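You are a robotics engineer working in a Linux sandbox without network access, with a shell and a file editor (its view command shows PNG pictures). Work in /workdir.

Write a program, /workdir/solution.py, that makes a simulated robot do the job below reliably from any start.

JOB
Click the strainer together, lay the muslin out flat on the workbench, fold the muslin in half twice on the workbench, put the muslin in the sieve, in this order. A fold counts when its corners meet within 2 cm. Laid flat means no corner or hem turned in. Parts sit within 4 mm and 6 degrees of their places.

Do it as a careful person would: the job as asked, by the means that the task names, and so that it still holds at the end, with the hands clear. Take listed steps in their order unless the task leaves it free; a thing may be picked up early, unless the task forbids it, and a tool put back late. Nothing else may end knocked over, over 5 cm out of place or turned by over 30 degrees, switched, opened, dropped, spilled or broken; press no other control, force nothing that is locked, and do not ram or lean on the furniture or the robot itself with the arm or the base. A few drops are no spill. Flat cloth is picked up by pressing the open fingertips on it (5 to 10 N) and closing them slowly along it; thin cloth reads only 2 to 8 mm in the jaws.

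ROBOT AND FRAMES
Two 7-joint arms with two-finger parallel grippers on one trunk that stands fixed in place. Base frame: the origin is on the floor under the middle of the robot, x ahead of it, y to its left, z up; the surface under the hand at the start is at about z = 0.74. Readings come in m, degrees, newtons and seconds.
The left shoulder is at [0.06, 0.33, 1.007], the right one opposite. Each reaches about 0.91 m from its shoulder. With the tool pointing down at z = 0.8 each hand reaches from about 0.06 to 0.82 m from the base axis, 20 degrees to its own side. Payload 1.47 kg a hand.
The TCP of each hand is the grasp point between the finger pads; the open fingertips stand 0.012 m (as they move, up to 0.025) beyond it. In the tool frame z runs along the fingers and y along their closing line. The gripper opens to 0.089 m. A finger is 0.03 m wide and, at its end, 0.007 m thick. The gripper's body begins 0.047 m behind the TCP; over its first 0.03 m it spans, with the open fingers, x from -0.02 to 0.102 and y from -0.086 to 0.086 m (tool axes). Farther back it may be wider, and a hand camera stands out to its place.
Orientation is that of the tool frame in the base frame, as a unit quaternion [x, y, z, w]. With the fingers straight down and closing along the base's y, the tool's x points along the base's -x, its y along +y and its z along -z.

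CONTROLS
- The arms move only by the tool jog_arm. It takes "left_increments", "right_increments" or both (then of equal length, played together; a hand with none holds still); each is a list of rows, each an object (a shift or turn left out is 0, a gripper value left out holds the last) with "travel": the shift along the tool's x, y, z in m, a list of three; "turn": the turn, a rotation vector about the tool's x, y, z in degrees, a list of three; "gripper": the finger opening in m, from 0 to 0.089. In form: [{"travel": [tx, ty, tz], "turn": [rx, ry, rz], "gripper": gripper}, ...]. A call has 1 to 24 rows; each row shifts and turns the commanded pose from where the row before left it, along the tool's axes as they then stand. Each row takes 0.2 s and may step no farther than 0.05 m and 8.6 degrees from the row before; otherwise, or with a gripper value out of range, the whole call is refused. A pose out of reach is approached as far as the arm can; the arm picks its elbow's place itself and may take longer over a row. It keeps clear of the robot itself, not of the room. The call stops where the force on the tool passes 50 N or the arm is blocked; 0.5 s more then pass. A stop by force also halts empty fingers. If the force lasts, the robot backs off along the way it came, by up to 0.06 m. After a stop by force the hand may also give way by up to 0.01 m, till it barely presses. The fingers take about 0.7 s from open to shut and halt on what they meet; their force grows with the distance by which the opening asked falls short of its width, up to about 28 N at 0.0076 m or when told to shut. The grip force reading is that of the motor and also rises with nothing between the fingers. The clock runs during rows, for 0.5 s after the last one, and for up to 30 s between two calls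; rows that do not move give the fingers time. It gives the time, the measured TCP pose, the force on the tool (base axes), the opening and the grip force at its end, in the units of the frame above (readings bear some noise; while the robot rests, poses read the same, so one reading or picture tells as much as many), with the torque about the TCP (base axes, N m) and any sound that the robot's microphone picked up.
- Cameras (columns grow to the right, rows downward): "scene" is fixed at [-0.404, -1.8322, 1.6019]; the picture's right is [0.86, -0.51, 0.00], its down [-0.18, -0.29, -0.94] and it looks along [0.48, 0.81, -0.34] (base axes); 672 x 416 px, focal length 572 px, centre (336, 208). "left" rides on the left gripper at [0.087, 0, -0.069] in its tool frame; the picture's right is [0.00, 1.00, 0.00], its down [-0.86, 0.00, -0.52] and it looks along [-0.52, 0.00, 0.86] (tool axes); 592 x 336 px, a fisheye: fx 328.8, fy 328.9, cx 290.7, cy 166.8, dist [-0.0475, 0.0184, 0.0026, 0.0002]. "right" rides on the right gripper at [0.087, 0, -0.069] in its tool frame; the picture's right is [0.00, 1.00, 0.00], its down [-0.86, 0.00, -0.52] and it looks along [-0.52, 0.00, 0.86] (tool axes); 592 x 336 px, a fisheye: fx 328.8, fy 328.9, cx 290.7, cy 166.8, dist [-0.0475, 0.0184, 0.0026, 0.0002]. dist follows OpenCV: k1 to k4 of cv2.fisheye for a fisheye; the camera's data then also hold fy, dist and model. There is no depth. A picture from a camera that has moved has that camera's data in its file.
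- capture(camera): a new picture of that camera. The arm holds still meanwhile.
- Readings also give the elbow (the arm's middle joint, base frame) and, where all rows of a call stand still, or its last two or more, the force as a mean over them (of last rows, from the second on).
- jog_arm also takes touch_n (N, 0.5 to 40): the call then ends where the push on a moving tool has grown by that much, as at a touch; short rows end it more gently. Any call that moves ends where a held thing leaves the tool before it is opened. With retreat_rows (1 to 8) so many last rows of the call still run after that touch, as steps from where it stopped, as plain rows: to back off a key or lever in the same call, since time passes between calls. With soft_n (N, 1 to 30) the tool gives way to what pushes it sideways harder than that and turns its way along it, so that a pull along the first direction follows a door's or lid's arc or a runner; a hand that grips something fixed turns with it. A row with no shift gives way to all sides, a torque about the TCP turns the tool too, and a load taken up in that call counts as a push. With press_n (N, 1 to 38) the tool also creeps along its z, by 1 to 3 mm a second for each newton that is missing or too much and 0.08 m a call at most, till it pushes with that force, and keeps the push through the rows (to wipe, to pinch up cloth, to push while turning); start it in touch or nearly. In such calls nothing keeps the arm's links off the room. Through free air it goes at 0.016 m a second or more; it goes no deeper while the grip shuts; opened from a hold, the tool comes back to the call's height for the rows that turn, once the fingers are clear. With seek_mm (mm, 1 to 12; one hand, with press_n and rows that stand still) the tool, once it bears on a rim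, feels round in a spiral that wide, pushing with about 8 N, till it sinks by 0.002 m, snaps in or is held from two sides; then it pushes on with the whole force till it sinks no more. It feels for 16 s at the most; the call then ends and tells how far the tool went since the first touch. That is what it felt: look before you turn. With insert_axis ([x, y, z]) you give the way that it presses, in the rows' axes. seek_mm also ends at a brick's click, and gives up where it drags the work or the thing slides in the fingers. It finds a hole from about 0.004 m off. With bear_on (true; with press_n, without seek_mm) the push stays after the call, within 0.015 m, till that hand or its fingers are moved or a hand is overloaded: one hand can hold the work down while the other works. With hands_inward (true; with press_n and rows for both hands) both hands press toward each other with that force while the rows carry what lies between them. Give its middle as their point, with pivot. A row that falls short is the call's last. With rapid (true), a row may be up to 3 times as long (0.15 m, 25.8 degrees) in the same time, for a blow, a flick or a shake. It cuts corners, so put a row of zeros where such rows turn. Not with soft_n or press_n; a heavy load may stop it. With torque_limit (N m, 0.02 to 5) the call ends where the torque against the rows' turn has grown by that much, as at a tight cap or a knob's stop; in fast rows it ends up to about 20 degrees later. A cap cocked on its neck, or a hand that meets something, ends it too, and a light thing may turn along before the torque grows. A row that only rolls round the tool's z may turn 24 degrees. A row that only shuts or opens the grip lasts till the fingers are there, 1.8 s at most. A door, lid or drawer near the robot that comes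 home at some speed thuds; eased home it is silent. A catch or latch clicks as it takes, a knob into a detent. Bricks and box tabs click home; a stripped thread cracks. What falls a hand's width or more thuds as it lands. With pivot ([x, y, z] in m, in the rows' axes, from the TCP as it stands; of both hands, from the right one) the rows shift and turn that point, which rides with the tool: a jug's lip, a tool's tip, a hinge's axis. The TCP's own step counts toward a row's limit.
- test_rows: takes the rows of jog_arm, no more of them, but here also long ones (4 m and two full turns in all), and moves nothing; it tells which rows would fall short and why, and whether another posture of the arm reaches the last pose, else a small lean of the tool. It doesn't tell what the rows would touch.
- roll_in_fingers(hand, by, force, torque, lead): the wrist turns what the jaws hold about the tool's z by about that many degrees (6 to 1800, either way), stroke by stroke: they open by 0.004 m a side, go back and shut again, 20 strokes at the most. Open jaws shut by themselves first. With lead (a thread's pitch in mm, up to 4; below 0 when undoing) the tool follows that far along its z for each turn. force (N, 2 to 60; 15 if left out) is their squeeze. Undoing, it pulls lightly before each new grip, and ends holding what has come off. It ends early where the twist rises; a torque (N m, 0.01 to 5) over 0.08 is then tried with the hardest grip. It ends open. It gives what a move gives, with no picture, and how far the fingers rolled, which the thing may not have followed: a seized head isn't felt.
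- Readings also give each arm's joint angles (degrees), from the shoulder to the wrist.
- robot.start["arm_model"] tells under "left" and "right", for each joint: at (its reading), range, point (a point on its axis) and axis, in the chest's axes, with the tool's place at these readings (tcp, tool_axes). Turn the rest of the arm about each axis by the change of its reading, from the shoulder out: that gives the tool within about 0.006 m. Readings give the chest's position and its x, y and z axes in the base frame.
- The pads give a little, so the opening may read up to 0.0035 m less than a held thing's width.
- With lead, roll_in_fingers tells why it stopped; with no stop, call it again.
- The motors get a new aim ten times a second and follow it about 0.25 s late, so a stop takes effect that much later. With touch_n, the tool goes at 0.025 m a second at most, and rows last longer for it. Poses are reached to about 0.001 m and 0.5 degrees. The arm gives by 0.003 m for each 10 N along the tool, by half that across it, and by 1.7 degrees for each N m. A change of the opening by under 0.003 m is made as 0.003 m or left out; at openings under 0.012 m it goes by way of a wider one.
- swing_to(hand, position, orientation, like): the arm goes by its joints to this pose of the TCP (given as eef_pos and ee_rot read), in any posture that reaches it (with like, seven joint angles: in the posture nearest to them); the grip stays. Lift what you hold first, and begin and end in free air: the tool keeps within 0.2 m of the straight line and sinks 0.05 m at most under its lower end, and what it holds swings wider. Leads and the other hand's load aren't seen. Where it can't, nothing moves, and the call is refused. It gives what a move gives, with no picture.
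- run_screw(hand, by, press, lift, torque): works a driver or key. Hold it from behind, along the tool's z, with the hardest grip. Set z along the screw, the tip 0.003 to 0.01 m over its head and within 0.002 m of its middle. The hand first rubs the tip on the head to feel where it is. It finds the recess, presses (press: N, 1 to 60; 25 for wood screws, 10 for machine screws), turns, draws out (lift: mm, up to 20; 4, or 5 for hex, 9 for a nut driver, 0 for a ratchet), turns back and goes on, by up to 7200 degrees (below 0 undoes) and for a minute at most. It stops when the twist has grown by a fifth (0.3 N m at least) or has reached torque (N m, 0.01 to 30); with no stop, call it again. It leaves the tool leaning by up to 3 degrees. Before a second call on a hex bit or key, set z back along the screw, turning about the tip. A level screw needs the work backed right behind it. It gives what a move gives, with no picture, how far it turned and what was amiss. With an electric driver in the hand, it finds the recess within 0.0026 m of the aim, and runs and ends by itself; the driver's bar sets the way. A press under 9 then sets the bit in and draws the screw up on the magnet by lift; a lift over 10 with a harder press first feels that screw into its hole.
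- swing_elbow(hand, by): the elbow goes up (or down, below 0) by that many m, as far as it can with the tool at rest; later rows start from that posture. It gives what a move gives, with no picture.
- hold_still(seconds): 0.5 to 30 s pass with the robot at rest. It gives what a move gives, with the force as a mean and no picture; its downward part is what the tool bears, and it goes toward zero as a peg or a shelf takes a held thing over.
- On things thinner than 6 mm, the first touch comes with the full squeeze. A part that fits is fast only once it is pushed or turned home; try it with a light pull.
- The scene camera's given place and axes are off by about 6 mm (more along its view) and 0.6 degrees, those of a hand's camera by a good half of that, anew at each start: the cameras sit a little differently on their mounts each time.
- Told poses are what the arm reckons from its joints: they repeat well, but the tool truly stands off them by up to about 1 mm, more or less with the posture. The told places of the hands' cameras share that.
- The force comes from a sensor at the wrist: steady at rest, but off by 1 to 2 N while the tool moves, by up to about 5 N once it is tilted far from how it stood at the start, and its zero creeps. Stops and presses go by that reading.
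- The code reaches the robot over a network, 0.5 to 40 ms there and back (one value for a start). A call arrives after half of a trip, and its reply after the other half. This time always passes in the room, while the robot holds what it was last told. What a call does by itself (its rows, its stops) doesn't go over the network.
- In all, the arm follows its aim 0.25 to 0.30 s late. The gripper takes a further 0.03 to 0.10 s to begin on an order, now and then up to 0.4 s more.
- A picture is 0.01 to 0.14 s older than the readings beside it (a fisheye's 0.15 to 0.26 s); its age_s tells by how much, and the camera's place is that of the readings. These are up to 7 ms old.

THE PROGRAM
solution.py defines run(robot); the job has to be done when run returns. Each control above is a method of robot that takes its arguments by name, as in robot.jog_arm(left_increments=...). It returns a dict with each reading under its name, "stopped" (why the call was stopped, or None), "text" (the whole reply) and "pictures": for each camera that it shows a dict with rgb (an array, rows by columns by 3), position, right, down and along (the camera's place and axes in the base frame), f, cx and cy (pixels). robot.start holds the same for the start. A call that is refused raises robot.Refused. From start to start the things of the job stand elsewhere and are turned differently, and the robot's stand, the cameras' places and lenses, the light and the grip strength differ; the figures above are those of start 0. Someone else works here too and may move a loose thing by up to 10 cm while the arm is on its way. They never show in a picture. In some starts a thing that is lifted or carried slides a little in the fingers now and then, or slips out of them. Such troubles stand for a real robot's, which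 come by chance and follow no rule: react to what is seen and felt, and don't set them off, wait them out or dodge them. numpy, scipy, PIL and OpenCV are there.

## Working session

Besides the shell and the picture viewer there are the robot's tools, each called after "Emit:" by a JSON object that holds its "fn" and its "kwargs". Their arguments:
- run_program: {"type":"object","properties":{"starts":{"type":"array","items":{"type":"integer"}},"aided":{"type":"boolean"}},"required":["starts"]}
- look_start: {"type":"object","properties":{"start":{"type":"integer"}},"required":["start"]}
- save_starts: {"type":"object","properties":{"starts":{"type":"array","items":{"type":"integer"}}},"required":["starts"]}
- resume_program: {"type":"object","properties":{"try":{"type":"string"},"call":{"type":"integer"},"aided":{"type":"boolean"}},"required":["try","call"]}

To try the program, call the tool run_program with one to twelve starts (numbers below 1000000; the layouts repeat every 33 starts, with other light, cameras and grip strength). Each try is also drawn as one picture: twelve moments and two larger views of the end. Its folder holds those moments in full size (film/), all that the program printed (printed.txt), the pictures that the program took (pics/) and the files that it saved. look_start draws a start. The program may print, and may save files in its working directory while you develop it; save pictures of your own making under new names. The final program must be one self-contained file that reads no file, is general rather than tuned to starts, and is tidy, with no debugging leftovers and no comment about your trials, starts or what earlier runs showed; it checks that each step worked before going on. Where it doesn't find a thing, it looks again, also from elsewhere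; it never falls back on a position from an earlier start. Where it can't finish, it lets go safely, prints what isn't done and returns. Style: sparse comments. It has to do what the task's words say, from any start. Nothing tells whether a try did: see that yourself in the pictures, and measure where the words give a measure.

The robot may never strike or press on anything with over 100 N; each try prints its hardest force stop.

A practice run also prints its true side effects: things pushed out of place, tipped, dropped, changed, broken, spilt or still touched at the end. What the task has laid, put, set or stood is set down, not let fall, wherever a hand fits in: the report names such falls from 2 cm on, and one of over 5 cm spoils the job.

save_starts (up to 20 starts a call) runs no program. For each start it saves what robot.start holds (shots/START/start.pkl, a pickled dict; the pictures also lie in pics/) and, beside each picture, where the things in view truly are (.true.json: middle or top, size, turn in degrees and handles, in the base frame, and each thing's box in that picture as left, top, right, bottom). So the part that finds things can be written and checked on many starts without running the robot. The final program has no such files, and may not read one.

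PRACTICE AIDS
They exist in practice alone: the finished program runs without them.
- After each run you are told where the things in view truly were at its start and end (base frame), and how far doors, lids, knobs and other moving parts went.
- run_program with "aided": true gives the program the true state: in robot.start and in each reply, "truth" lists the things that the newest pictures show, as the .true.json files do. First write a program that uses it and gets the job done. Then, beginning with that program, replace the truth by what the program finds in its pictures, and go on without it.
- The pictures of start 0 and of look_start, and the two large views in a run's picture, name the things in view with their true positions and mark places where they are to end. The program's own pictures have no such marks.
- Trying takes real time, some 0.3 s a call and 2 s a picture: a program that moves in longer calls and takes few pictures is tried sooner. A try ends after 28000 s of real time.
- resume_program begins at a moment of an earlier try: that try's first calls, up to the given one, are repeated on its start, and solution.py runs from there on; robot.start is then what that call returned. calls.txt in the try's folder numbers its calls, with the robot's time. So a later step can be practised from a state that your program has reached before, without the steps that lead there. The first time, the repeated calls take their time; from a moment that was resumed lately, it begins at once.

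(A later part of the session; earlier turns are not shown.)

```bash
cd /workdir; cat build.sh; wc -l src/*.py; ./build.sh; python3 -c "import ast;ast.parse(open('solution.py').read())"; wc -l solution.py
```

```text
#!/bin/bash
cd /workdir
if [ "$1" = final ]; then cat src/[a-y]_*.py | grep -v '  #D$' > solution.py; else cat src/[a-y]_*.py "$@" src/z_dev.py > solution.py; fi
python3 -c "import solution" && wc -l solution.py
  149 src/a_base.py
  219 src/b_view.py
  218 src/c_find.py
  237 src/d_arm.py
  140 src/e_bench.py
  486 src/f_build.py
  434 src/g_cloth.py
   18 src/y_run.py
   50 src/z_dev.py
 1951 total
1951 solution.py
1951 solution.py
```

```bash
cd /workdir; cat src/g_cloth.py
```

```text
# ---------------------------------------------------------------- the muslin

# The fingertips' way through each fold: x, y and z from its end, then the roll and the yaw of the hand.
# The yaw keeps the loose corners of the second fold from sagging under.
FOLDS = [[(-0.255, 0, 0.050, -10, 0), (-0.203, 0, 0.104, 12, 0), (-0.147, 0, 0.136, 28, 0), (-0.100, 0, 0.114, 30, 0),
          (-0.052, 0, 0.079, 30, 0), (-0.015, 0, 0.040, 26, 0), (0.000, 0, 0.012, 20, 0)],
         [(-0.262, 0, 0.030, -15, 0), (-0.200, 0, 0.060, 18, 12), (-0.122, 0, 0.090, 28, 18), (-0.068, 0.004, 0.092, 28, 18),
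          (-0.031, 0.010, 0.068, 26, 15), (-0.013, 0.012, 0.035, 22, 10), (-0.002, 0.001, 0.012, 20, 0)]]
SHAPES = np.array([(1, 1), (1, 0.5), (0.5, 0.5)]) * SIDE
SPAN = 0.141
OVERHANGS = (0.007, 0.0095, 0.026)
Corner = namedtuple('Corner', 'p inward doubt')
Hem = namedtuple('Hem', 'start end askew doubt')


def fingers_at(point, R, opening=0.0):
    return Pose(np.asarray(point) - R[:, 2] * tip(opening), R, opening)


def edgewise(point, side, roll, opening=0.0, yaw=0):
    """The near fingertip at the point, the camera inward, the fingers pointing ahead for a roll below 0."""
    near_shoulder = max(0, point[1] * side - np.interp(point[0], [0.23, 0.28, 0.36], [0.130, 0.155, 0.25]))
    R = spin(yaw) @ turn([side * np.degrees(near_shoulder / WRIST), 0, 0]) @ ori(90 * side, 0, -roll * side)
    return fingers_at(point - R[:, 1] * side * opening / 2, R, opening)


class Sheet:
    """The muslin as it lies: its outline, and the least rectangle round that, with the long side first."""

    def __init__(self, mask):
        self.mask, self.depth, self.inside = mask, depth_in(mask), xyz(GRID[mask], BENCH)
        self.area = mask.sum() * CELL ** 2
        rim = max(cv2.findContours(np.uint8(mask), cv2.RETR_EXTERNAL, cv2.CHAIN_APPROX_NONE)[0], key=len)[:, 0]
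        self.rim = xyz(GRID[rim[:, 1], rim[:, 0]], BENCH)
        centre, size, yaw = cv2.minAreaRect(np.float32(self.rim[:, :2] * 1000))
        self.p, self.size = xyz(np.array(centre) / 1000, BENCH), np.sort(size)[::-1] / 1000
        self.yaw = wrap(yaw + 90 * (size[1] > size[0]), 180)
        self.box = lattice([-0.5, 0.5], [-0.5, 0.5], [0]) * xyz(self.size, 0) @ spin(self.yaw).T + self.p
        self.gaps = norm(self.box[:, None] - self.rim).min(1)

    def is_folded(self, times):
        """Whether it has the size of so many true folds, with every corner out."""
        excess = self.size - SHAPES[times]
        return -0.012 < excess.min() and excess.max() < 0.019 and self.gaps.max() < 0.018 and self.area > 0.9 * self.size.prod()

    def end(self, direction, y=None):
        """The middle of the far (1) or near (-1) hem, or its point at this y."""
        points = self.inside if y is None else self.inside[np.abs(self.inside[:, 1] - y) < 0.02]
        band = points[points[:, 0] * direction > (points[:, 0] * direction).max() - 0.04]
        inner = (band[:, 0] * direction).min() * direction
        return np.array([2 * band[:, 0].mean() - inner, np.percentile(band[:, 1], [2, 98]).mean(), BENCH])

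    @cached_property
    def corners(self):
        """The points of the outline that may be corners of the cloth."""
        shares = np.array([sample(cv2.filter2D(np.float32(self.mask), -1, disc(r) / disc(r).sum()), cell_of(self.rim))
                           for r in (0.02, 0.04, 0.07)])
        sharp = shares[:2].mean(0)
        found = []
        for i in np.argsort(sharp):
            if sharp[i] < 0.42 and all(norm(self.rim[i] - other.p) > 0.05 for other in found):
                near = self.inside[norm(self.inside - self.rim[i]) < 0.04]
                found.append(Corner(self.rim[i], unit(near.mean(0) - self.rim[i]), np.abs(shares[:, i] - 0.27).sum()))
        return found

    def hems(self):
        """The pairs of corners that may be the ends of one straight hem with the cloth on its left, the surest first."""
        found = []
        for a, b in permutations(self.corners, 2):
            length = norm(b.p - a.p)
            bulge = ((self.rim - a.p) @ np.cross(unit(b.p - a.p), UP)).max()
            bay = norm(np.linspace(a.p, b.p, 20)[:, None] - self.rim).min(1).max()
            if 0.19 < length < SIDE + 0.02 and bulge < 0.06:
                doubt = a.doubt + b.doubt + 3 * abs(length - SIDE) + 5 * max(bulge, bay) + (length < 0.27 or bulge > 0.03)
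                found.append(Hem(a, b, wrap(heading(b.p - a.p) + 90), doubt))
        return sorted(found, key=lambda hem: hem.doubt + 0.12 * (abs(hem.askew) > 55))

    def hold_near(self, point, R, opening):
        """The pose nearest to the point that has both fingertips on the cloth."""
        tips = np.outer([-1, 1], R[:, 1] * (opening / 2 + 0.003))
        room = sample(self.depth, cell_of(self.inside[:, None] + tips)).min(1)
        best = (norm(self.inside - point) + 100 * np.maximum(0.012 - opening / 12 - room, 0)).argmin()
        return fingers_at(self.inside[best] + R[:, 0] * np.clip(R[2, 0] / 15, -0.012, 0.012), R, opening)


class Muslin:
    """Spreads and folds the muslin in the middle of the bench, between the strainer and the board."""

    def __init__(self, rig, bench):
        self.rig, self.bench = rig, bench
        self.sides = {rig.left: 1, rig.right: -1}
        self.edge = bench.front
        left = bench.board.place(PLANK.points)[:, 1].min() - SIDE / 2 - 0.02
        self.middle = min(max(0, bench.side + 0.385), left)
        self.place = np.array([self.edge + 0.19, self.middle, BENCH])
        self.strainer = np.array([self.edge + 0.102, np.clip(self.middle - 0.36, bench.side + 0.07, bench.side + 0.115)])
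        self.last_seen = xyz(GRID[bench.heap].mean(0), BENCH) if bench.heap.any() else self.place
        self.folds, self.turned, self.covered = 0, 0.0, 0.0
        self.pulls, self.misses, self.one_layer = 0, 0, OPEN
        bench.heap[:] = False

    @property
    def overhang(self):
        return OVERHANGS[self.folds] + 0.003 * (self.misses % 3)

    def run(self):
        attempt(self.rig, self.place_strainer, 4)
        if not any(attempt(self.rig, self.advance, 5, self.place_strainer) for _ in range(16)):
            raise Failed('the muslin does not stay flat and folded')
        if self.covered < 0.55:
            raise Failed('the muslin lies bunched in the sieve')

    def advance(self):
        """Takes the next step from the state that the cloth is seen in; tells whether that was the last."""
        rig, side = self.rig, self.bench.side
        sheet = self.find()
        if sheet.rim[:, 0].min() < self.edge + 0.006:
            self.push(sheet, np.array([0.065, 0, 0]), 0)
            return False
        folds = next((n for n in range(self.folds, -1, -1) if sheet.is_folded(n)), None)
        log('STATE', folds); _S['N'] = _S.get('N', 0) + (folds is None); assert _S['N'] < _S.get('most', 9)  #D
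        self.folds = folds or 0
        if folds is None:
            self.spread(sheet)
        elif folds == 0:
            self.fold(self.line_up(sheet, self.middle), {rig.left: SPAN, rig.right: -SPAN})
        elif folds == 1:
            y = max(np.interp(self.edge, [0.28, 0.38], [-0.07, -0.16]), side + 0.345)
            self.fold(self.line_up(sheet, y), {rig.right: 0.003})
        else:
            self.strainer = np.array([max(self.edge + 0.125, 0.48), side + 0.125])
            self.place_strainer()
            self.transfer(self.line_up(self.find(), max(-0.05, side + 0.385)))
        return folds == 2

    def find_strainer(self):
        bench = self.bench
        self.rig.right.loosen()
        for shift, height in (0, 0.24), (0, 0.32), (0.15, 0.32):
            views = self.rig.right.look_round(bench.tray.p + [0, shift, 0], height, (-85, 85))
            if tray := find_square(TRAY, views, BENCH + TRAY_SEAT, 'xyw'):
                check(tray)  #D
                bench.tray, bench.basin = tray, Body(BASIN, xyz(tray.p, BENCH), tray.R)
                return views
        raise Failed('the strainer is not found')

    def place_strainer(self):
        goal = Body(TRAY, xyz(self.strainer, BENCH + TRAY_SEAT), np.eye(3))
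        park(self.rig.left)
        for _ in range(3):
            self.find_strainer()
            if norm(self.bench.tray.p - goal.p) < 0.012:
                return
            drag(self.rig.right, self.bench.tray, goal)
            self.bench.tray = goal
        raise Failed('the strainer is not where it was put')

    def look(self, target=None):
        """The muslin as both hands see it from above."""
        rig, bench = self.rig, self.bench
        target = self.place if target is None else target
        rig.glide({arm: arm.within_reach(raised(arm.pose, max(0, BENCH + 0.19 - arm.p[2]))) for arm in rig.arms})
        for arm in rig.arms:
            arm.loosen()
        rig.glide({arm: arm.within_reach(look_pose(target, 0.52, 90 * side, -16)) for arm, side in self.sides.items()})
        views = [rig.left.look(), rig.right.picture()]
        seen = agreed(top_views(views, 'cloth', BENCH + 0.002, [bench.tray, bench.basin, bench.board], 0.35)) > 0.5
        seen &= (cv2.dilate(bench.floor, disc(0.004)) < BENCH + 0.002) & (GRID > [bench.front + 0.002, bench.side]).all(-1)
        found = patches(seen, 0.025)
        if not found:
            raise Failed('the muslin is not seen')
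        sheet = Sheet(max(found, key=np.sum))
        self.turned = self.turned * bool(self.folds) + wrap(sheet.yaw - self.turned * bool(self.folds), 90)
        cloth('look', sheet.p[:2].round(3), sheet.size.round(3), 'yaw %.1f area %.3f' % (sheet.yaw, sheet.area / SIDE ** 2), (sheet.gaps * 1000).round())  #D
        return sheet

    def find(self):
        """Looks about till the muslin is well in view."""
        for target in self.last_seen, self.place + [0.15, -0.25, 0], self.place + [0.1, 0.1, 0]:
            with suppress(Failed):
                sheet = self.look(target)
                self.last_seen = self.place
                return sheet if norm(sheet.p - target) < 0.115 else self.look(sheet.p)
        raise Failed('the muslin is not found')

    def follow(self, steps, step=0.04, **options):
        """Moves the hands together through steps that give a pose for each."""
        return self.rig.go({arm: [poses[arm] for poses in steps] for arm in steps[0]}, step, **options)

    def lift(self, arms, by):
        self.follow([{arm: raised(arm.pose, by) for arm in arms}], 0.02)

    def check_held(self, arms):
        if min(arm.opening for arm in arms) < 0.001:
            raise Failed('the muslin is not in the fingers')

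    def touch_down(self, poses, force):
        """Brings the fingertips down on the cloth."""
        self.rig.glide({arm: arm.within_reach(raised(poses[arm], 0.16)) if arm in poses else arm.rest for arm in self.sides})
        self.follow([{arm: raised(pose, 0.04) for arm, pose in poses.items()}], 0.025)
        self.follow([{arm: raised(pose, 0.014) for arm, pose in poses.items()}], 0.005, touch_n=4)
        for arm, pose in poses.items():
            arm.move(raised(pose, -0.008), step=0.002, touch_n=force)
            if arm.p[2] > pose.p[2] + 0.016:
                raise Failed('the fingers did not come down on the muslin')

    def slide(self, poses, *stops, by=0.0, force=3):
        """Slides the cloth over the bench under the fingertips; each stop gives a shift for each hand."""
        self.touch_down(poses, 1.5)
        steps = [np.zeros((len(poses), 3))] * 4
        for stop in np.array(stops):
            steps.extend(np.linspace(steps[-1], stop, 3 + int(max(norm(stop - steps[-1]).max() / 0.012, abs(by) / 5)))[1:])
        angles = np.r_[0, 0, 0, np.linspace(0, by, len(steps) - 3)]
        self.rig.play({arm: [Pose(arm.p + shifts[i], spin(angle) @ arm.R) for shifts, angle in zip(steps, angles)]
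                       for i, arm in enumerate(poses)}, press_n=force)
        self.turned += by
        self.lift(poses, 0.06)

    def palms(self, x, y, shift):
        """Both hands side by side on the cloth, leaning as far as the reach needs."""
        poses = {}
        for arm, side in self.sides.items():
            for pitch in 0, 12, -12, 24:
                pose = poses[arm] = fingers_at((x, y + side * 0.112, BENCH), ori(180, pitch), 0.06)
                if arm.reaches(raised(pose, 0.06), raised(pose._replace(p=pose.p + shift), 0.06)):
                    break
        return poses

    def push(self, sheet, shift, by):
        """Shifts the cloth and turns it about its middle, keeping it flat."""
        if sheet.size[1] > 0.25 and sheet.area > 0.88 * sheet.size.prod():
            poses = self.palms(sheet.p[0] + 0.09 * np.sign(shift[0]), sheet.p[1], shift)
            return self.slide(poses, [shift + (spin(by) - np.eye(3)) @ (pose.p - sheet.p) for pose in poses.values()], by=by)
        arm = self.rig.right
        yaw = arm.outward(sheet.p) - by / 2
        yaw += wrap(sheet.yaw + 90 - yaw, 180 if sheet.size[0] > 0.25 else 90)
        self.slide({arm: sheet.hold_near(sheet.inside.mean(0), ori(yaw), OPEN)}, [shift], by=by * 1.04)

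    def on_corner(self, arm, sheet, corner, opening, pitches):
        """A cost and a pose with both fingertips on the corner and the hand's camera over the cloth."""
        options = []
        for twist, pitch in lattice(range(-60, 61, 20), pitches):
            pose = sheet.hold_near(corner.p, ori(heading(-corner.inward) + twist, pitch), opening)
            options.append((self.bench.tightness(raised(pose, 0.012)) / 800 + (abs(twist) + 2 * abs(pitch)) / 600, pose))
        options.sort(key=lambda option: option[0])
        usable = ((cost + corner.doubt, pose) for cost, pose in options if arm.reaches(pose, raised(pose, 0.06)))
        return next(usable, (np.inf, None))

    def spread(self, sheet):
        """Hangs the cloth out by the two ends of a hem if one shows; otherwise draws it open."""
        self.bench.map_obstacles()
        log('corners', [((c.p[:2] * 1000).round().astype(int).tolist(), round(heading(c.inward)), round(c.doubt, 2)) for c in sheet.corners])  #D
        for hem in sheet.hems():
            log('hem', hem.start.p, hem.end.p, hem.askew, hem.doubt)  #D
            if hem.doubt > 0.75 and self.pulls < 3:
                break
            if hem.doubt < 0.75 and abs(hem.askew) < 55:
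                if not self.draw_to_edge(hem):
                    break
                self.scoop({arm: self.middle + side * SPAN for arm, side in self.sides.items()})
                return self.hang_and_lay(0, 0.05)
            ends = sorted(hem[:2], key=lambda corner: -corner.p[1])
            poses = {arm: self.on_corner(arm, sheet, corner, 0.05, [0])[1] for arm, corner in zip(self.sides, ends)}
            if all(poses.values()):
                self.pinch(poses)
                return self.hang_and_lay(20, -0.02)
        self.pull_out(sheet)

    def draw_to_edge(self, hem):
        """Slides the hem just over the front edge, if the hands have room for that."""
        middles = np.linspace((hem.start.p + hem.end.p) / 2, (self.edge - self.overhang, self.middle, BENCH), 8)
        now, *_, goal = stages = [Body(None, p, spin(a)) for p, a in zip(middles, np.linspace(hem.askew, 0, 8))]
        poses = {}
        for arm, side in self.sides.items():
            for span, pitch in lattice([0.12, 0.105, 0.09, 0.07], [0, 12, 24]):
                R = turn([0, -pitch, 0]) @ ori(hem.askew + 225 - 45 * side)
                poses[arm] = fingers_at(now.place([0.038, side * span, 0]), R)
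                way = [carried(raised(poses[arm], 0.012), now, stage) for stage in stages]
                if max(map(self.bench.tightness, way)) < 100 and arm.reaches(raised(poses[arm], 0.06)):
                    break
            else:
                return False
        self.slide(poses, [carried(pose, now, goal).p - pose.p for pose in poses.values()], by=-hem.askew)
        return True

    def pull_out(self, sheet):
        """Draws the cloth by one corner across the bench, round the strainer."""
        goals = [self.place + [-0.05, 0.14, 0], self.place + [-0.05, -0.14, 0], xyz(self.strainer + [0.24, 0.04], BENCH)]
        options = []
        for corner, arm in product(sheet.corners, self.rig.arms):
            cost, pose = self.on_corner(arm, sheet, corner, 0, (0, 12, -12, -20, 24, 36))
            for goal in goals:
                if pose and norm(goal - corner.p) > 0.1 and norm((goal - arm.shoulder)[:2]) < 0.74:
                    ahead = unit(goal - sheet.p) @ unit(corner.p - sheet.p)
                    options.append((cost - 0.5 * ahead - norm(goal - sheet.p), arm, pose, goal))
        if not options:
            raise Failed('no corner of the muslin can be reached')
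        _, arm, pose, goal = min(options, key=lambda option: option[0])
        right, left = sorted([pose.p, goal], key=lambda p: p[1])
        clear = np.array([right[0], self.strainer[1] + 0.21, BENCH])
        stops = [clear, goal] if right[1] < clear[1] < left[1] else [goal]
        self.pulls += 1
        self.slide({arm: pose}, *[[xyz(stop - pose.p, 0)] for stop in stops], force=5)

    def pinch(self, poses):
        self.touch_down(poses, 3)
        closing = np.r_[1, 1, np.linspace(1, 0, 13), 0, 0]
        self.rig.play({arm: [arm.pose._replace(opening=pose.opening * c) for c in closing] for arm, pose in poses.items()},
                      press_n=7)
        self.check_held(poses)

    def hang_and_lay(self, splay, end):
        """Lifts the cloth by the held corners, draws it taut and lays it down from the far hem on."""
        rig = self.rig

        def hands(x, z, roll=0, opening=0.0):
            points = {arm: (self.edge + x, self.middle + side * half, BENCH + z) for arm, side in self.sides.items()}
            return {arm: edgewise(points[arm], side, roll, yaw=splay * side)._replace(opening=opening)
                    for arm, side in self.sides.items()}

        self.pulls = 0
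        half = min(norm(rig.left.p - rig.right.p) / 2, SPAN - splay / 1500)
        self.follow([{arm: Pose(arm.p + [0.03, 0, 0.04], arm.R) for arm in rig.arms}], 0.02)
        rig.glide(hands(0.20, 0.17), 0.025)
        rig.glide(hands(0.25, 0.35), 0.025)
        half = 0.16
        self.follow([hands(0.25, 0.35)], 0.0015, touch_n=2)
        half = (rig.left.p[1] - rig.right.p[1]) / 2 - 0.003
        log('taut', half), snap()  #D
        far = min(0.45, 0.77 - self.edge)
        self.follow([hands(far, 0.335, -24), hands(far - 0.07, 0.27, -24), hands(0.11, 0.05, -15), hands(end, 0.006, -15)], 0.018)
        self.follow([hands(end, 0.006, -15, 0.04)] * 4 + [hands(end - 0.02, 0.02, -15, 0.04), hands(end - 0.02, 0.08, 0, 0.04)], 0.015)

    def line_up(self, sheet, y):
        """Brings the hem to be folded, or at last the four corners, just over the front edge."""
        for slack in np.linspace(0.004, 0.007, 7):
            by = (0, 90, 225)[self.folds] - self.turned
            centre = sheet.p if self.folds == 2 or abs(by) > 15 else sheet.end(1) - toward(-by) * SIDE / 2
            shift = np.array([self.edge + SIDE / (8 ** 0.5 if self.folds == 2 else 2) - self.overhang, y, BENCH]) - centre
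            log('line up', shift, by)  #D
            if abs(by) > 15:
                shift = self.place + [0.015 if self.folds < 2 else -0.04, 0, 0] - centre
            elif abs(shift[0]) + abs(np.radians(by)) * (0.08, 0.04, 0.02)[self.folds] < slack and abs(shift[1]) < 0.02:
                return sheet
            self.push(sheet, shift, by)
            sheet = self.look()
            if abs(sheet.area / SHAPES[self.folds].prod() - 1) > 0.25:
                raise Failed('the muslin has lost its shape')
        raise Failed('the muslin does not line up with the edge')

    def scoop(self, places):
        """Gets one finger under what hangs over the edge, lifts it level and shuts the other finger on it."""
        def hands(x, z, opening=0.085):
            return {arm: edgewise((self.edge + x, y, BENCH + z), self.sides[arm], -33, opening) for arm, y in places.items()}

        for arm in self.sides:
            arm.unwind()
        _S['robot'].capture(camera='scene'), cloth('before scoop')  #D
        for arm, pose in hands(-0.012, 0.14).items():
            arm.swing_to(pose)
        low = np.interp(self.edge, [0.24, 0.27], [-0.026, -0.032])
        self.follow([hands(-0.02 - self.overhang / 2, 0), hands(-0.016, low + 0.005), hands(-0.002, low)], 0.02)
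        steps = [hands(-0.002, z) for z in np.r_[np.linspace(low, 0.004, 9), 0.004]]
        steps += [hands(0.003, 0.004, opening) for opening in np.r_[0.085, np.linspace(0.085, 0, 12), 0, 0]]
        self.rig.play({arm: [poses[arm] for poses in steps] for arm in places})
        snap('right', 'scene')  #D
        self.misses += 1
        self.check_held(places)
        thickness = min(arm.opening for arm in places)
        if not self.folds:
            self.one_layer = min(self.one_layer, thickness)
        elif thickness < self.one_layer + 0.00015 * self.folds ** 2:
            raise Failed('not every layer of the muslin is in the fingers')
        self.misses = 0

    def fold(self, sheet, spans):
        """Takes the near hem over onto the far one; the spans are the hands' distances from its middle."""
        def hand(arm, x, y, z, roll, yaw):
            # Two hands keep the hem taut, and the left one leads a little against the bias of the weave.
            point = ends[arm] + [x, y, z] + np.array([0.004, 0.0025, 0.065 * z]) * self.sides[arm] * (len(spans) - 1)
            poses = [edgewise(point, self.sides[arm], less, yaw=yaw) for less in range(roll, -17, -2)]
            return next(filter(arm.reaches, poses), poses[0])

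        def hands(*step, opening=0.0):
            return {arm: hand(arm, *step)._replace(opening=opening) for arm in spans}

        ends = {arm: sheet.end(1, sheet.end(1)[1] + span) for arm, span in spans.items()}
        for end in ends.values():
            overhang = self.edge + SIDE - end[0]
            end[0] -= overhang + 0.012
        log('fold', list(ends.values()))  #D
        self.scoop({arm: sheet.end(-1)[1] + span for arm, span in spans.items()})
        path = FOLDS[self.folds]
        self.follow([hands(*step) for step in path], 0.015)
        snap('right', 'scene')  #D
        self.check_held(spans)
        self.folds += 1
        gap = max(arm.opening for arm in spans) / 2 + 0.014
        self.follow([hands(*step, opening=gap) for step in [path[-1]] * 4 + [(0.03, 0, 0.016, 20, 0), (0.03, 0, 0.05, 20, 0)]], 0.01)
        self.follow([hands(-0.02, 0, 0.12, 0, 0, opening=gap)], 0.03)

    def transfer(self, sheet):
        """Lifts the folded cloth by its four corners and lays it along the diagonal of the sieve."""
        empty = self.look_in_sieve()
        arm, tray = self.rig.right, self.bench.tray
        R = spin(wrap(tray.yaw, 90) - 45)

        def over_bench(x, z):
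            return edgewise((self.edge + x, y, BENCH + z), -1, -37)

        def over_sieve(along, z, roll):
            return fingers_at(tray.p + R @ [along - 0.010, 0, MESH + z], R @ ori(-90, 0, roll))

        y = sheet.box[sheet.box[:, 0].argmin(), 1]
        self.scoop({arm: y})
        arm.move(over_bench(0.01, 0.06), over_bench(0.09, 0.22), over_bench(0.18, 0.35),
                 over_sieve(0.135, 0.255, -35), over_sieve(0.115, 0.196, -35), over_sieve(0.056, 0.127, -42),
                 over_sieve(-0.023, 0.059, -42), over_sieve(-0.058, 0.025, -33), step=0.02)
        snap('right', 'scene')  #D
        self.check_held([arm])
        arm.grip(0.025)
        arm.move(Pose(arm.p - arm.R[:, 2] * 0.08, arm.R), step=0.015)
        self.covered = np.mean(self.look_in_sieve() > empty + 0.04)
        log('covered', self.covered), cloth('sieve')  #D
        if self.covered < 0.15:
            raise Failed('the muslin is not in the sieve')

    def look_in_sieve(self):
        """How yellow each spot of the sieve is; the cloth is more so than the mesh."""
        views, tray = self.find_strainer(), self.bench.tray
        spots = tray.p + lattice(*[np.linspace(-0.1, 0.1, 51)] * 2, [MESH]) @ spin(wrap(tray.yaw, 90)).T
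        return sample(np.fmin.reduce(top_views(views, 'yellow', spots[0, 2])), cell_of(spots))
```

Emit:
{"fn": "run_program", "kwargs": {"starts": [168,184,36,52,201,217,205,211], "aided": true}}

```text
start 168: the program ran to its end; ended at 1146 s after 762 calls; force stops 0; side effects: none; picture: runs/084_start168/film.png
truly, at the start (base frame, m): catch basin middle [0.479, -0.273, 0.758], turned -87.0 degrees; mesh tray middle [0.651, 0.402, 0.773], turned 78.0 degrees; drain plug middle [0.355, 0.357, 0.757], turned -61.0 degrees; stand leg middle [0.456, 0.464, 0.79], turned 0.0 degrees; stand leg middle [0.359, 0.22, 0.781], turned 165.0 degrees; stand leg middle [0.51, 0.236, 0.79], turned 153.0 degrees; stand leg middle [0.356, 0.44, 0.751], turned -93.0 degrees; muslin middle [0.71, -0.287, 0.761], its own corners [[0.803, -0.225, 0.741], [0.767, -0.337, 0.741], [0.716, -0.436, 0.758], [0.587, -0.213, 0.766]], 34% lying open; workbench top [0.73, 0.3, 0.74], turned -90.0 degrees; sieve top [0.651, 0.402, 0.767], turned 78.0 degrees; strainer board middle [0.576, 0.352, 0.751], turned -94.0 degrees
truly, at the end (base frame, m): catch basin middle [0.479, -0.324, 0.758], turned -90.0 degrees; mesh tray middle [0.481, -0.324, 0.84], turned 0.0 degrees; stand leg middle [0.397, -0.242, 0.787], turned -45.0 degrees; stand leg middle [0.398, -0.406, 0.787], turned 108.0 degrees; stand leg middle [0.561, -0.242, 0.787], turned 70.0 degrees; muslin middle [0.489, -0.33, 0.838], its own corners [[0.408, -0.262, 0.838], [0.412, -0.256, 0.835], [0.41, -0.25, 0.836], [0.413, -0.255, 0.838]], 26% lying open; workbench top [0.73, 0.3, 0.74], turned -90.0 degrees; sieve top [0.481, -0.324, 0.835], turned -90.0 degrees; strainer board middle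 [0.576, 0.352, 0.751], turned -94.0 degrees
trying again: the fingers met something over the plug
trying again: the tray is not on the legs
trying again: the tray is not on the legs

start 184: the program ran to its end; ended at 922 s after 556 calls; force stops 0; side effects: none; picture: runs/084_start184/film.png
truly, at the start (base frame, m): catch basin middle [0.48, -0.321, 0.758], turned -89.0 degrees; mesh tray middle [0.645, 0.272, 0.773], turned -98.0 degrees; drain plug middle [0.361, 0.417, 0.757], turned -50.0 degrees; stand leg middle [0.444, 0.417, 0.79], turned -126.0 degrees; stand leg middle [0.453, 0.331, 0.79], turned 116.0 degrees; stand leg middle [0.442, 0.167, 0.781], turned -161.0 degrees; stand leg middle [0.4, 0.255, 0.79], turned -88.0 degrees; muslin middle [0.711, -0.337, 0.761], its own corners [[0.803, -0.274, 0.741], [0.767, -0.387, 0.741], [0.716, -0.485, 0.761], [0.59, -0.268, 0.756]], 33% lying open; workbench top [0.73, 0.25, 0.74], turned -90.0 degrees; sieve top [0.645, 0.272, 0.767], turned -98.0 degrees; strainer board middle [0.562, 0.322, 0.751], turned -93.0 degrees
truly, at the end (base frame, m): catch basin middle [0.479, -0.374, 0.758], turned -90.0 degrees; mesh tray middle [0.48, -0.374, 0.84], turned -90.0 degrees; stand leg middle [0.56, -0.291, 0.787], turned -170.0 degrees; stand leg middle [0.396, -0.293, 0.787], turned 87.0 degrees; muslin middle [0.483, -0.377, 0.837], its own corners [[0.404, -0.305, 0.837], [0.41, -0.299, 0.835], [0.409, -0.294, 0.836], [0.406, -0.298, 0.837]], 27% lying open; workbench top [0.73, 0.25, 0.74], turned -90.0 degrees; sieve top [0.48, -0.374, 0.835], turned -90.0 degrees; strainer board middle [0.562, 0.322, 0.751], turned -93.0 degrees
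trying again: the muslin is not in the fingers

start 36: the program ran to its end; ended at 963 s after 584 calls; force stops 0; side effects: none; picture: runs/084_start36/film.png
truly, at the start (base frame, m): catch basin middle [0.479, -0.273, 0.758], turned -87.0 degrees; mesh tray middle [0.651, 0.402, 0.773], turned 78.0 degrees; drain plug middle [0.355, 0.357, 0.757], turned -61.0 degrees; stand leg middle [0.456, 0.464, 0.79], turned 0.0 degrees; stand leg middle [0.359, 0.22, 0.781], turned 165.0 degrees; stand leg middle [0.51, 0.236, 0.79], turned 153.0 degrees; stand leg middle [0.356, 0.44, 0.751], turned -93.0 degrees; muslin middle [0.71, -0.287, 0.761], its own corners [[0.803, -0.225, 0.741], [0.767, -0.337, 0.741], [0.716, -0.436, 0.758], [0.587, -0.213, 0.766]], 34% lying open; workbench top [0.73, 0.3, 0.74], turned -90.0 degrees; sieve top [0.651, 0.402, 0.767], turned 78.0 degrees; strainer board middle [0.576, 0.352, 0.751], turned -94.0 degrees
truly, at the end (base frame, m): catch basin middle [0.478, -0.323, 0.758], turned -89.0 degrees; mesh tray middle [0.479, -0.322, 0.84], turned 1.0 degrees; stand leg middle [0.395, -0.242, 0.787], turned -59.0 degrees; stand leg middle [0.397, -0.406, 0.787], turned 108.0 degrees; stand leg middle [0.559, -0.24, 0.787], turned -165.0 degrees; muslin middle [0.482, -0.321, 0.837], its own corners [[0.396, -0.251, 0.836], [0.41, -0.243, 0.835], [0.407, -0.24, 0.836], [0.406, -0.245, 0.838]], 27% lying open; workbench top [0.73, 0.3, 0.74], turned -90.0 degrees; sieve top [0.479, -0.322, 0.835], turned -89.0 degrees; strainer board middle [0.576, 0.352, 0.751], turned -94.0 degrees
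trying again: the left hand fell short

start 52: the program ran to its end; ended at 800 s after 453 calls; force stops 0; side effects: none; picture: runs/084_start52/film.png
truly, at the start (base frame, m): catch basin middle [0.48, -0.321, 0.758], turned -89.0 degrees; mesh tray middle [0.645, 0.272, 0.773], turned -98.0 degrees; drain plug middle [0.361, 0.417, 0.757], turned -50.0 degrees; stand leg middle [0.444, 0.417, 0.79], turned -126.0 degrees; stand leg middle [0.453, 0.331, 0.79], turned 116.0 degrees; stand leg middle [0.442, 0.167, 0.781], turned -161.0 degrees; stand leg middle [0.4, 0.255, 0.79], turned -88.0 degrees; muslin middle [0.711, -0.337, 0.761], its own corners [[0.803, -0.274, 0.741], [0.767, -0.387, 0.741], [0.716, -0.485, 0.761], [0.59, -0.268, 0.756]], 33% lying open; workbench top [0.73, 0.25, 0.74], turned -90.0 degrees; sieve top [0.645, 0.272, 0.767], turned -98.0 degrees; strainer board middle [0.562, 0.322, 0.751], turned -93.0 degrees
truly, at the end (base frame, m): catch basin middle [0.433, -0.385, 0.758], turned -90.0 degrees; mesh tray middle [0.433, -0.386, 0.84], turned -90.0 degrees; stand leg middle [0.515, -0.303, 0.787], turned -170.0 degrees; stand leg middle [0.351, -0.303, 0.787], turned 86.0 degrees; muslin middle [0.589, -0.202, 0.752], its own corners [[0.634, -0.185, 0.741], [0.524, -0.161, 0.741], [0.704, -0.054, 0.751], [0.692, -0.355, 0.744]], 42% lying open; workbench top [0.73, 0.25, 0.74], turned -90.0 degrees; sieve top [0.433, -0.386, 0.835], turned -90.0 degrees; strainer board middle [0.562, 0.322, 0.751], turned -93.0 degrees
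trying again: stopped in row 11 (right hand): the held thing left the tool; the commanded pose is now the measured one
trying again: the left hand fell short
EXC AssertionError()

start 201: the program ran to its end; ended at 829 s after 497 calls; force stops 0; side effects: none; picture: runs/084_start201/film.png
truly, at the start (base frame, m): catch basin middle [0.479, -0.273, 0.758], turned -87.0 degrees; mesh tray middle [0.651, 0.402, 0.773], turned 78.0 degrees; drain plug middle [0.355, 0.357, 0.757], turned -61.0 degrees; stand leg middle [0.456, 0.464, 0.79], turned 0.0 degrees; stand leg middle [0.359, 0.22, 0.781], turned 165.0 degrees; stand leg middle [0.51, 0.236, 0.79], turned 153.0 degrees; stand leg middle [0.356, 0.44, 0.751], turned -93.0 degrees; muslin middle [0.71, -0.287, 0.761], its own corners [[0.803, -0.225, 0.741], [0.767, -0.337, 0.741], [0.716, -0.436, 0.758], [0.587, -0.213, 0.766]], 34% lying open; workbench top [0.73, 0.3, 0.74], turned -90.0 degrees; sieve top [0.651, 0.402, 0.767], turned 78.0 degrees; strainer board middle [0.576, 0.352, 0.751], turned -94.0 degrees
truly, at the end (base frame, m): catch basin middle [0.479, -0.325, 0.758], turned -90.0 degrees; mesh tray middle [0.48, -0.324, 0.84], turned 0.0 degrees; stand leg middle [0.396, -0.243, 0.787], turned -60.0 degrees; stand leg middle [0.561, -0.406, 0.787], turned 151.0 degrees; stand leg middle [0.397, -0.407, 0.787], turned 108.0 degrees; stand leg middle [0.56, -0.242, 0.787], turned 69.0 degrees; muslin middle [0.482, -0.326, 0.837], its own corners [[0.398, -0.256, 0.838], [0.405, -0.25, 0.835], [0.408, -0.245, 0.837], [0.403, -0.25, 0.838]], 27% lying open; workbench top [0.73, 0.3, 0.74], turned -90.0 degrees; sieve top [0.48, -0.324, 0.835], turned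 -90.0 degrees; strainer board middle [0.576, 0.352, 0.751], turned -94.0 degrees

start 217: the program ran to its end; ended at 849 s after 507 calls; force stops 0; side effects: none; picture: runs/084_start217/film.png
truly, at the start (base frame, m): catch basin middle [0.48, -0.321, 0.758], turned -89.0 degrees; mesh tray middle [0.645, 0.272, 0.773], turned -98.0 degrees; drain plug middle [0.361, 0.417, 0.757], turned -50.0 degrees; stand leg middle [0.444, 0.417, 0.79], turned -126.0 degrees; stand leg middle [0.453, 0.331, 0.79], turned 116.0 degrees; stand leg middle [0.442, 0.167, 0.781], turned -161.0 degrees; stand leg middle [0.4, 0.255, 0.79], turned -88.0 degrees; muslin middle [0.711, -0.337, 0.761], its own corners [[0.803, -0.274, 0.741], [0.767, -0.387, 0.741], [0.716, -0.485, 0.761], [0.59, -0.268, 0.756]], 33% lying open; workbench top [0.73, 0.25, 0.74], turned -90.0 degrees; sieve top [0.645, 0.272, 0.767], turned -98.0 degrees; strainer board middle [0.562, 0.322, 0.751], turned -93.0 degrees
truly, at the end (base frame, m): catch basin middle [0.479, -0.374, 0.758], turned -90.0 degrees; mesh tray middle [0.48, -0.374, 0.84], turned -90.0 degrees; stand leg middle [0.561, -0.292, 0.787], turned -170.0 degrees; stand leg middle [0.397, -0.293, 0.787], turned 87.0 degrees; stand leg middle [0.398, -0.457, 0.787], turned 169.0 degrees; muslin middle [0.485, -0.372, 0.837], its own corners [[0.404, -0.302, 0.836], [0.409, -0.295, 0.835], [0.412, -0.291, 0.836], [0.406, -0.299, 0.836]], 27% lying open; workbench top [0.73, 0.25, 0.74], turned -90.0 degrees; sieve top [0.48, -0.374, 0.835], turned -90.0 degrees; strainer board middle [0.562, 0.322, 0.751], turned -93.0 degrees

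start 205: the program ran to its end; ended at 754 s after 458 calls; force stops 0; side effects: none; picture: runs/084_start205/film.png
truly, at the start (base frame, m): catch basin middle [0.373, -0.278, 0.758], turned -96.0 degrees; mesh tray middle [0.542, 0.324, 0.773], turned -176.0 degrees; drain plug middle [0.372, 0.362, 0.766], turned 169.0 degrees; stand leg middle [0.347, 0.491, 0.79], turned -60.0 degrees; stand leg middle [0.313, 0.399, 0.79], turned -170.0 degrees; stand leg middle [0.281, 0.35, 0.79], turned -53.0 degrees; stand leg middle [0.336, 0.25, 0.79], turned 113.0 degrees; muslin middle [0.611, -0.288, 0.76], its own corners [[0.703, -0.225, 0.741], [0.667, -0.337, 0.741], [0.616, -0.435, 0.761], [0.49, -0.223, 0.759]], 33% lying open; workbench top [0.63, 0.3, 0.74], turned -90.0 degrees; sieve top [0.542, 0.324, 0.767], turned -176.0 degrees; strainer board middle [0.451, 0.353, 0.751], turned -99.0 degrees; strainer leaflet middle [0.808, 0.068, 0.873], turned -90.0 degrees
truly, at the end (base frame, m): catch basin middle [0.48, -0.325, 0.758], turned -90.0 degrees; mesh tray middle [0.481, -0.324, 0.84], turned 180.0 degrees; stand leg middle [0.562, -0.243, 0.787], turned -123.0 degrees; stand leg middle [0.398, -0.242, 0.787], turned 130.0 degrees; stand leg middle [0.562, -0.407, 0.787], turned -99.0 degrees; stand leg middle [0.398, -0.406, 0.787], turned 69.0 degrees; muslin middle [0.488, -0.33, 0.837], its own corners [[0.406, -0.26, 0.837], [0.412, -0.256, 0.835], [0.409, -0.25, 0.836], [0.412, -0.255, 0.837]], 27% lying open; sieve top [0.481, -0.324, 0.835], turned -90.0 degrees; strainer board middle [0.451, 0.353, 0.751], turned -99.0 degrees
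truly, parts that move: light switch rocker turns from -7 (shut) to 7 (open) degrees: 7 at the start, 7 to 7 on the way, 7 at the end

start 211: the program ran to its end; ended at 773 s after 473 calls; force stops 0; side effects: none; picture: runs/084_start211/film.png
truly, at the start (base frame, m): catch basin middle [0.426, -0.24, 0.758], turned -86.0 degrees; mesh tray middle [0.599, 0.33, 0.773], turned 100.0 degrees; drain plug middle [0.408, 0.446, 0.766], turned -178.0 degrees; stand leg middle [0.304, 0.232, 0.781], turned -139.0 degrees; stand leg middle [0.326, 0.191, 0.751], turned 169.0 degrees; stand leg middle [0.378, 0.392, 0.79], turned -119.0 degrees; stand leg middle [0.32, 0.284, 0.781], turned 14.0 degrees; muslin middle [0.661, -0.287, 0.761], its own corners [[0.753, -0.225, 0.741], [0.717, -0.337, 0.741], [0.664, -0.436, 0.761], [0.536, -0.217, 0.753]], 33% lying open; workbench top [0.68, 0.3, 0.74], turned -90.0 degrees; sieve top [0.599, 0.33, 0.767], turned 100.0 degrees; strainer board middle [0.535, 0.351, 0.751], turned -91.0 degrees
truly, at the end (base frame, m): catch basin middle [0.479, -0.324, 0.758], turned -89.0 degrees; mesh tray middle [0.48, -0.323, 0.84], turned 91.0 degrees; stand leg middle [0.56, -0.241, 0.787], turned 175.0 degrees; stand leg middle [0.396, -0.243, 0.787], turned -178.0 degrees; muslin middle [0.485, -0.329, 0.837], its own corners [[0.403, -0.259, 0.836], [0.412, -0.255, 0.835], [0.41, -0.248, 0.836], [0.409, -0.254, 0.837]], 26% lying open; workbench top [0.68, 0.3, 0.74], turned -90.0 degrees; sieve top [0.48, -0.323, 0.835], turned -89.0 degrees; strainer board middle [0.535, 0.351, 0.751], turned -91.0 degrees
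```

```bash
cd /workdir; cat lg.sh cl.sh; W=220 ./lg.sh 084 52 | tail -90
```

```text
#!/bin/bash
# lg.sh run start [from_call to_call]
awk -v a=${3:-0} -v b=${4:-99999} '{n=substr($2,2)+0; if ($2 ~ /^#/ && n>=a && n<=b) print}' /workdir/runs/$(printf %03d $1)_start$2/log.txt | sed -E 's/ +/ /g; s/^ ?[0-9.]+ //; s/\[ /[/g; s/ \]/]/g; s/array//g' | cut -c1-${W:-170}
#!/bin/bash
# cl.sh run start [from to]: cloth log and pictures
W=240 ./lg.sh "$@" | grep -v ' \. [lr] '
python3 t19.py $1 $2 $(./lg.sh "$@" | awk '/CLOTH look/{print substr($1,2)} /CLOTH snap/{print "s" substr($1,2)}' | tail -${N:-12})./lg.sh: line 3: printf: 084: invalid octal number
awk: fatal: cannot open file `/workdir/runs/000_start52/log.txt' for reading: No such file or directory
```

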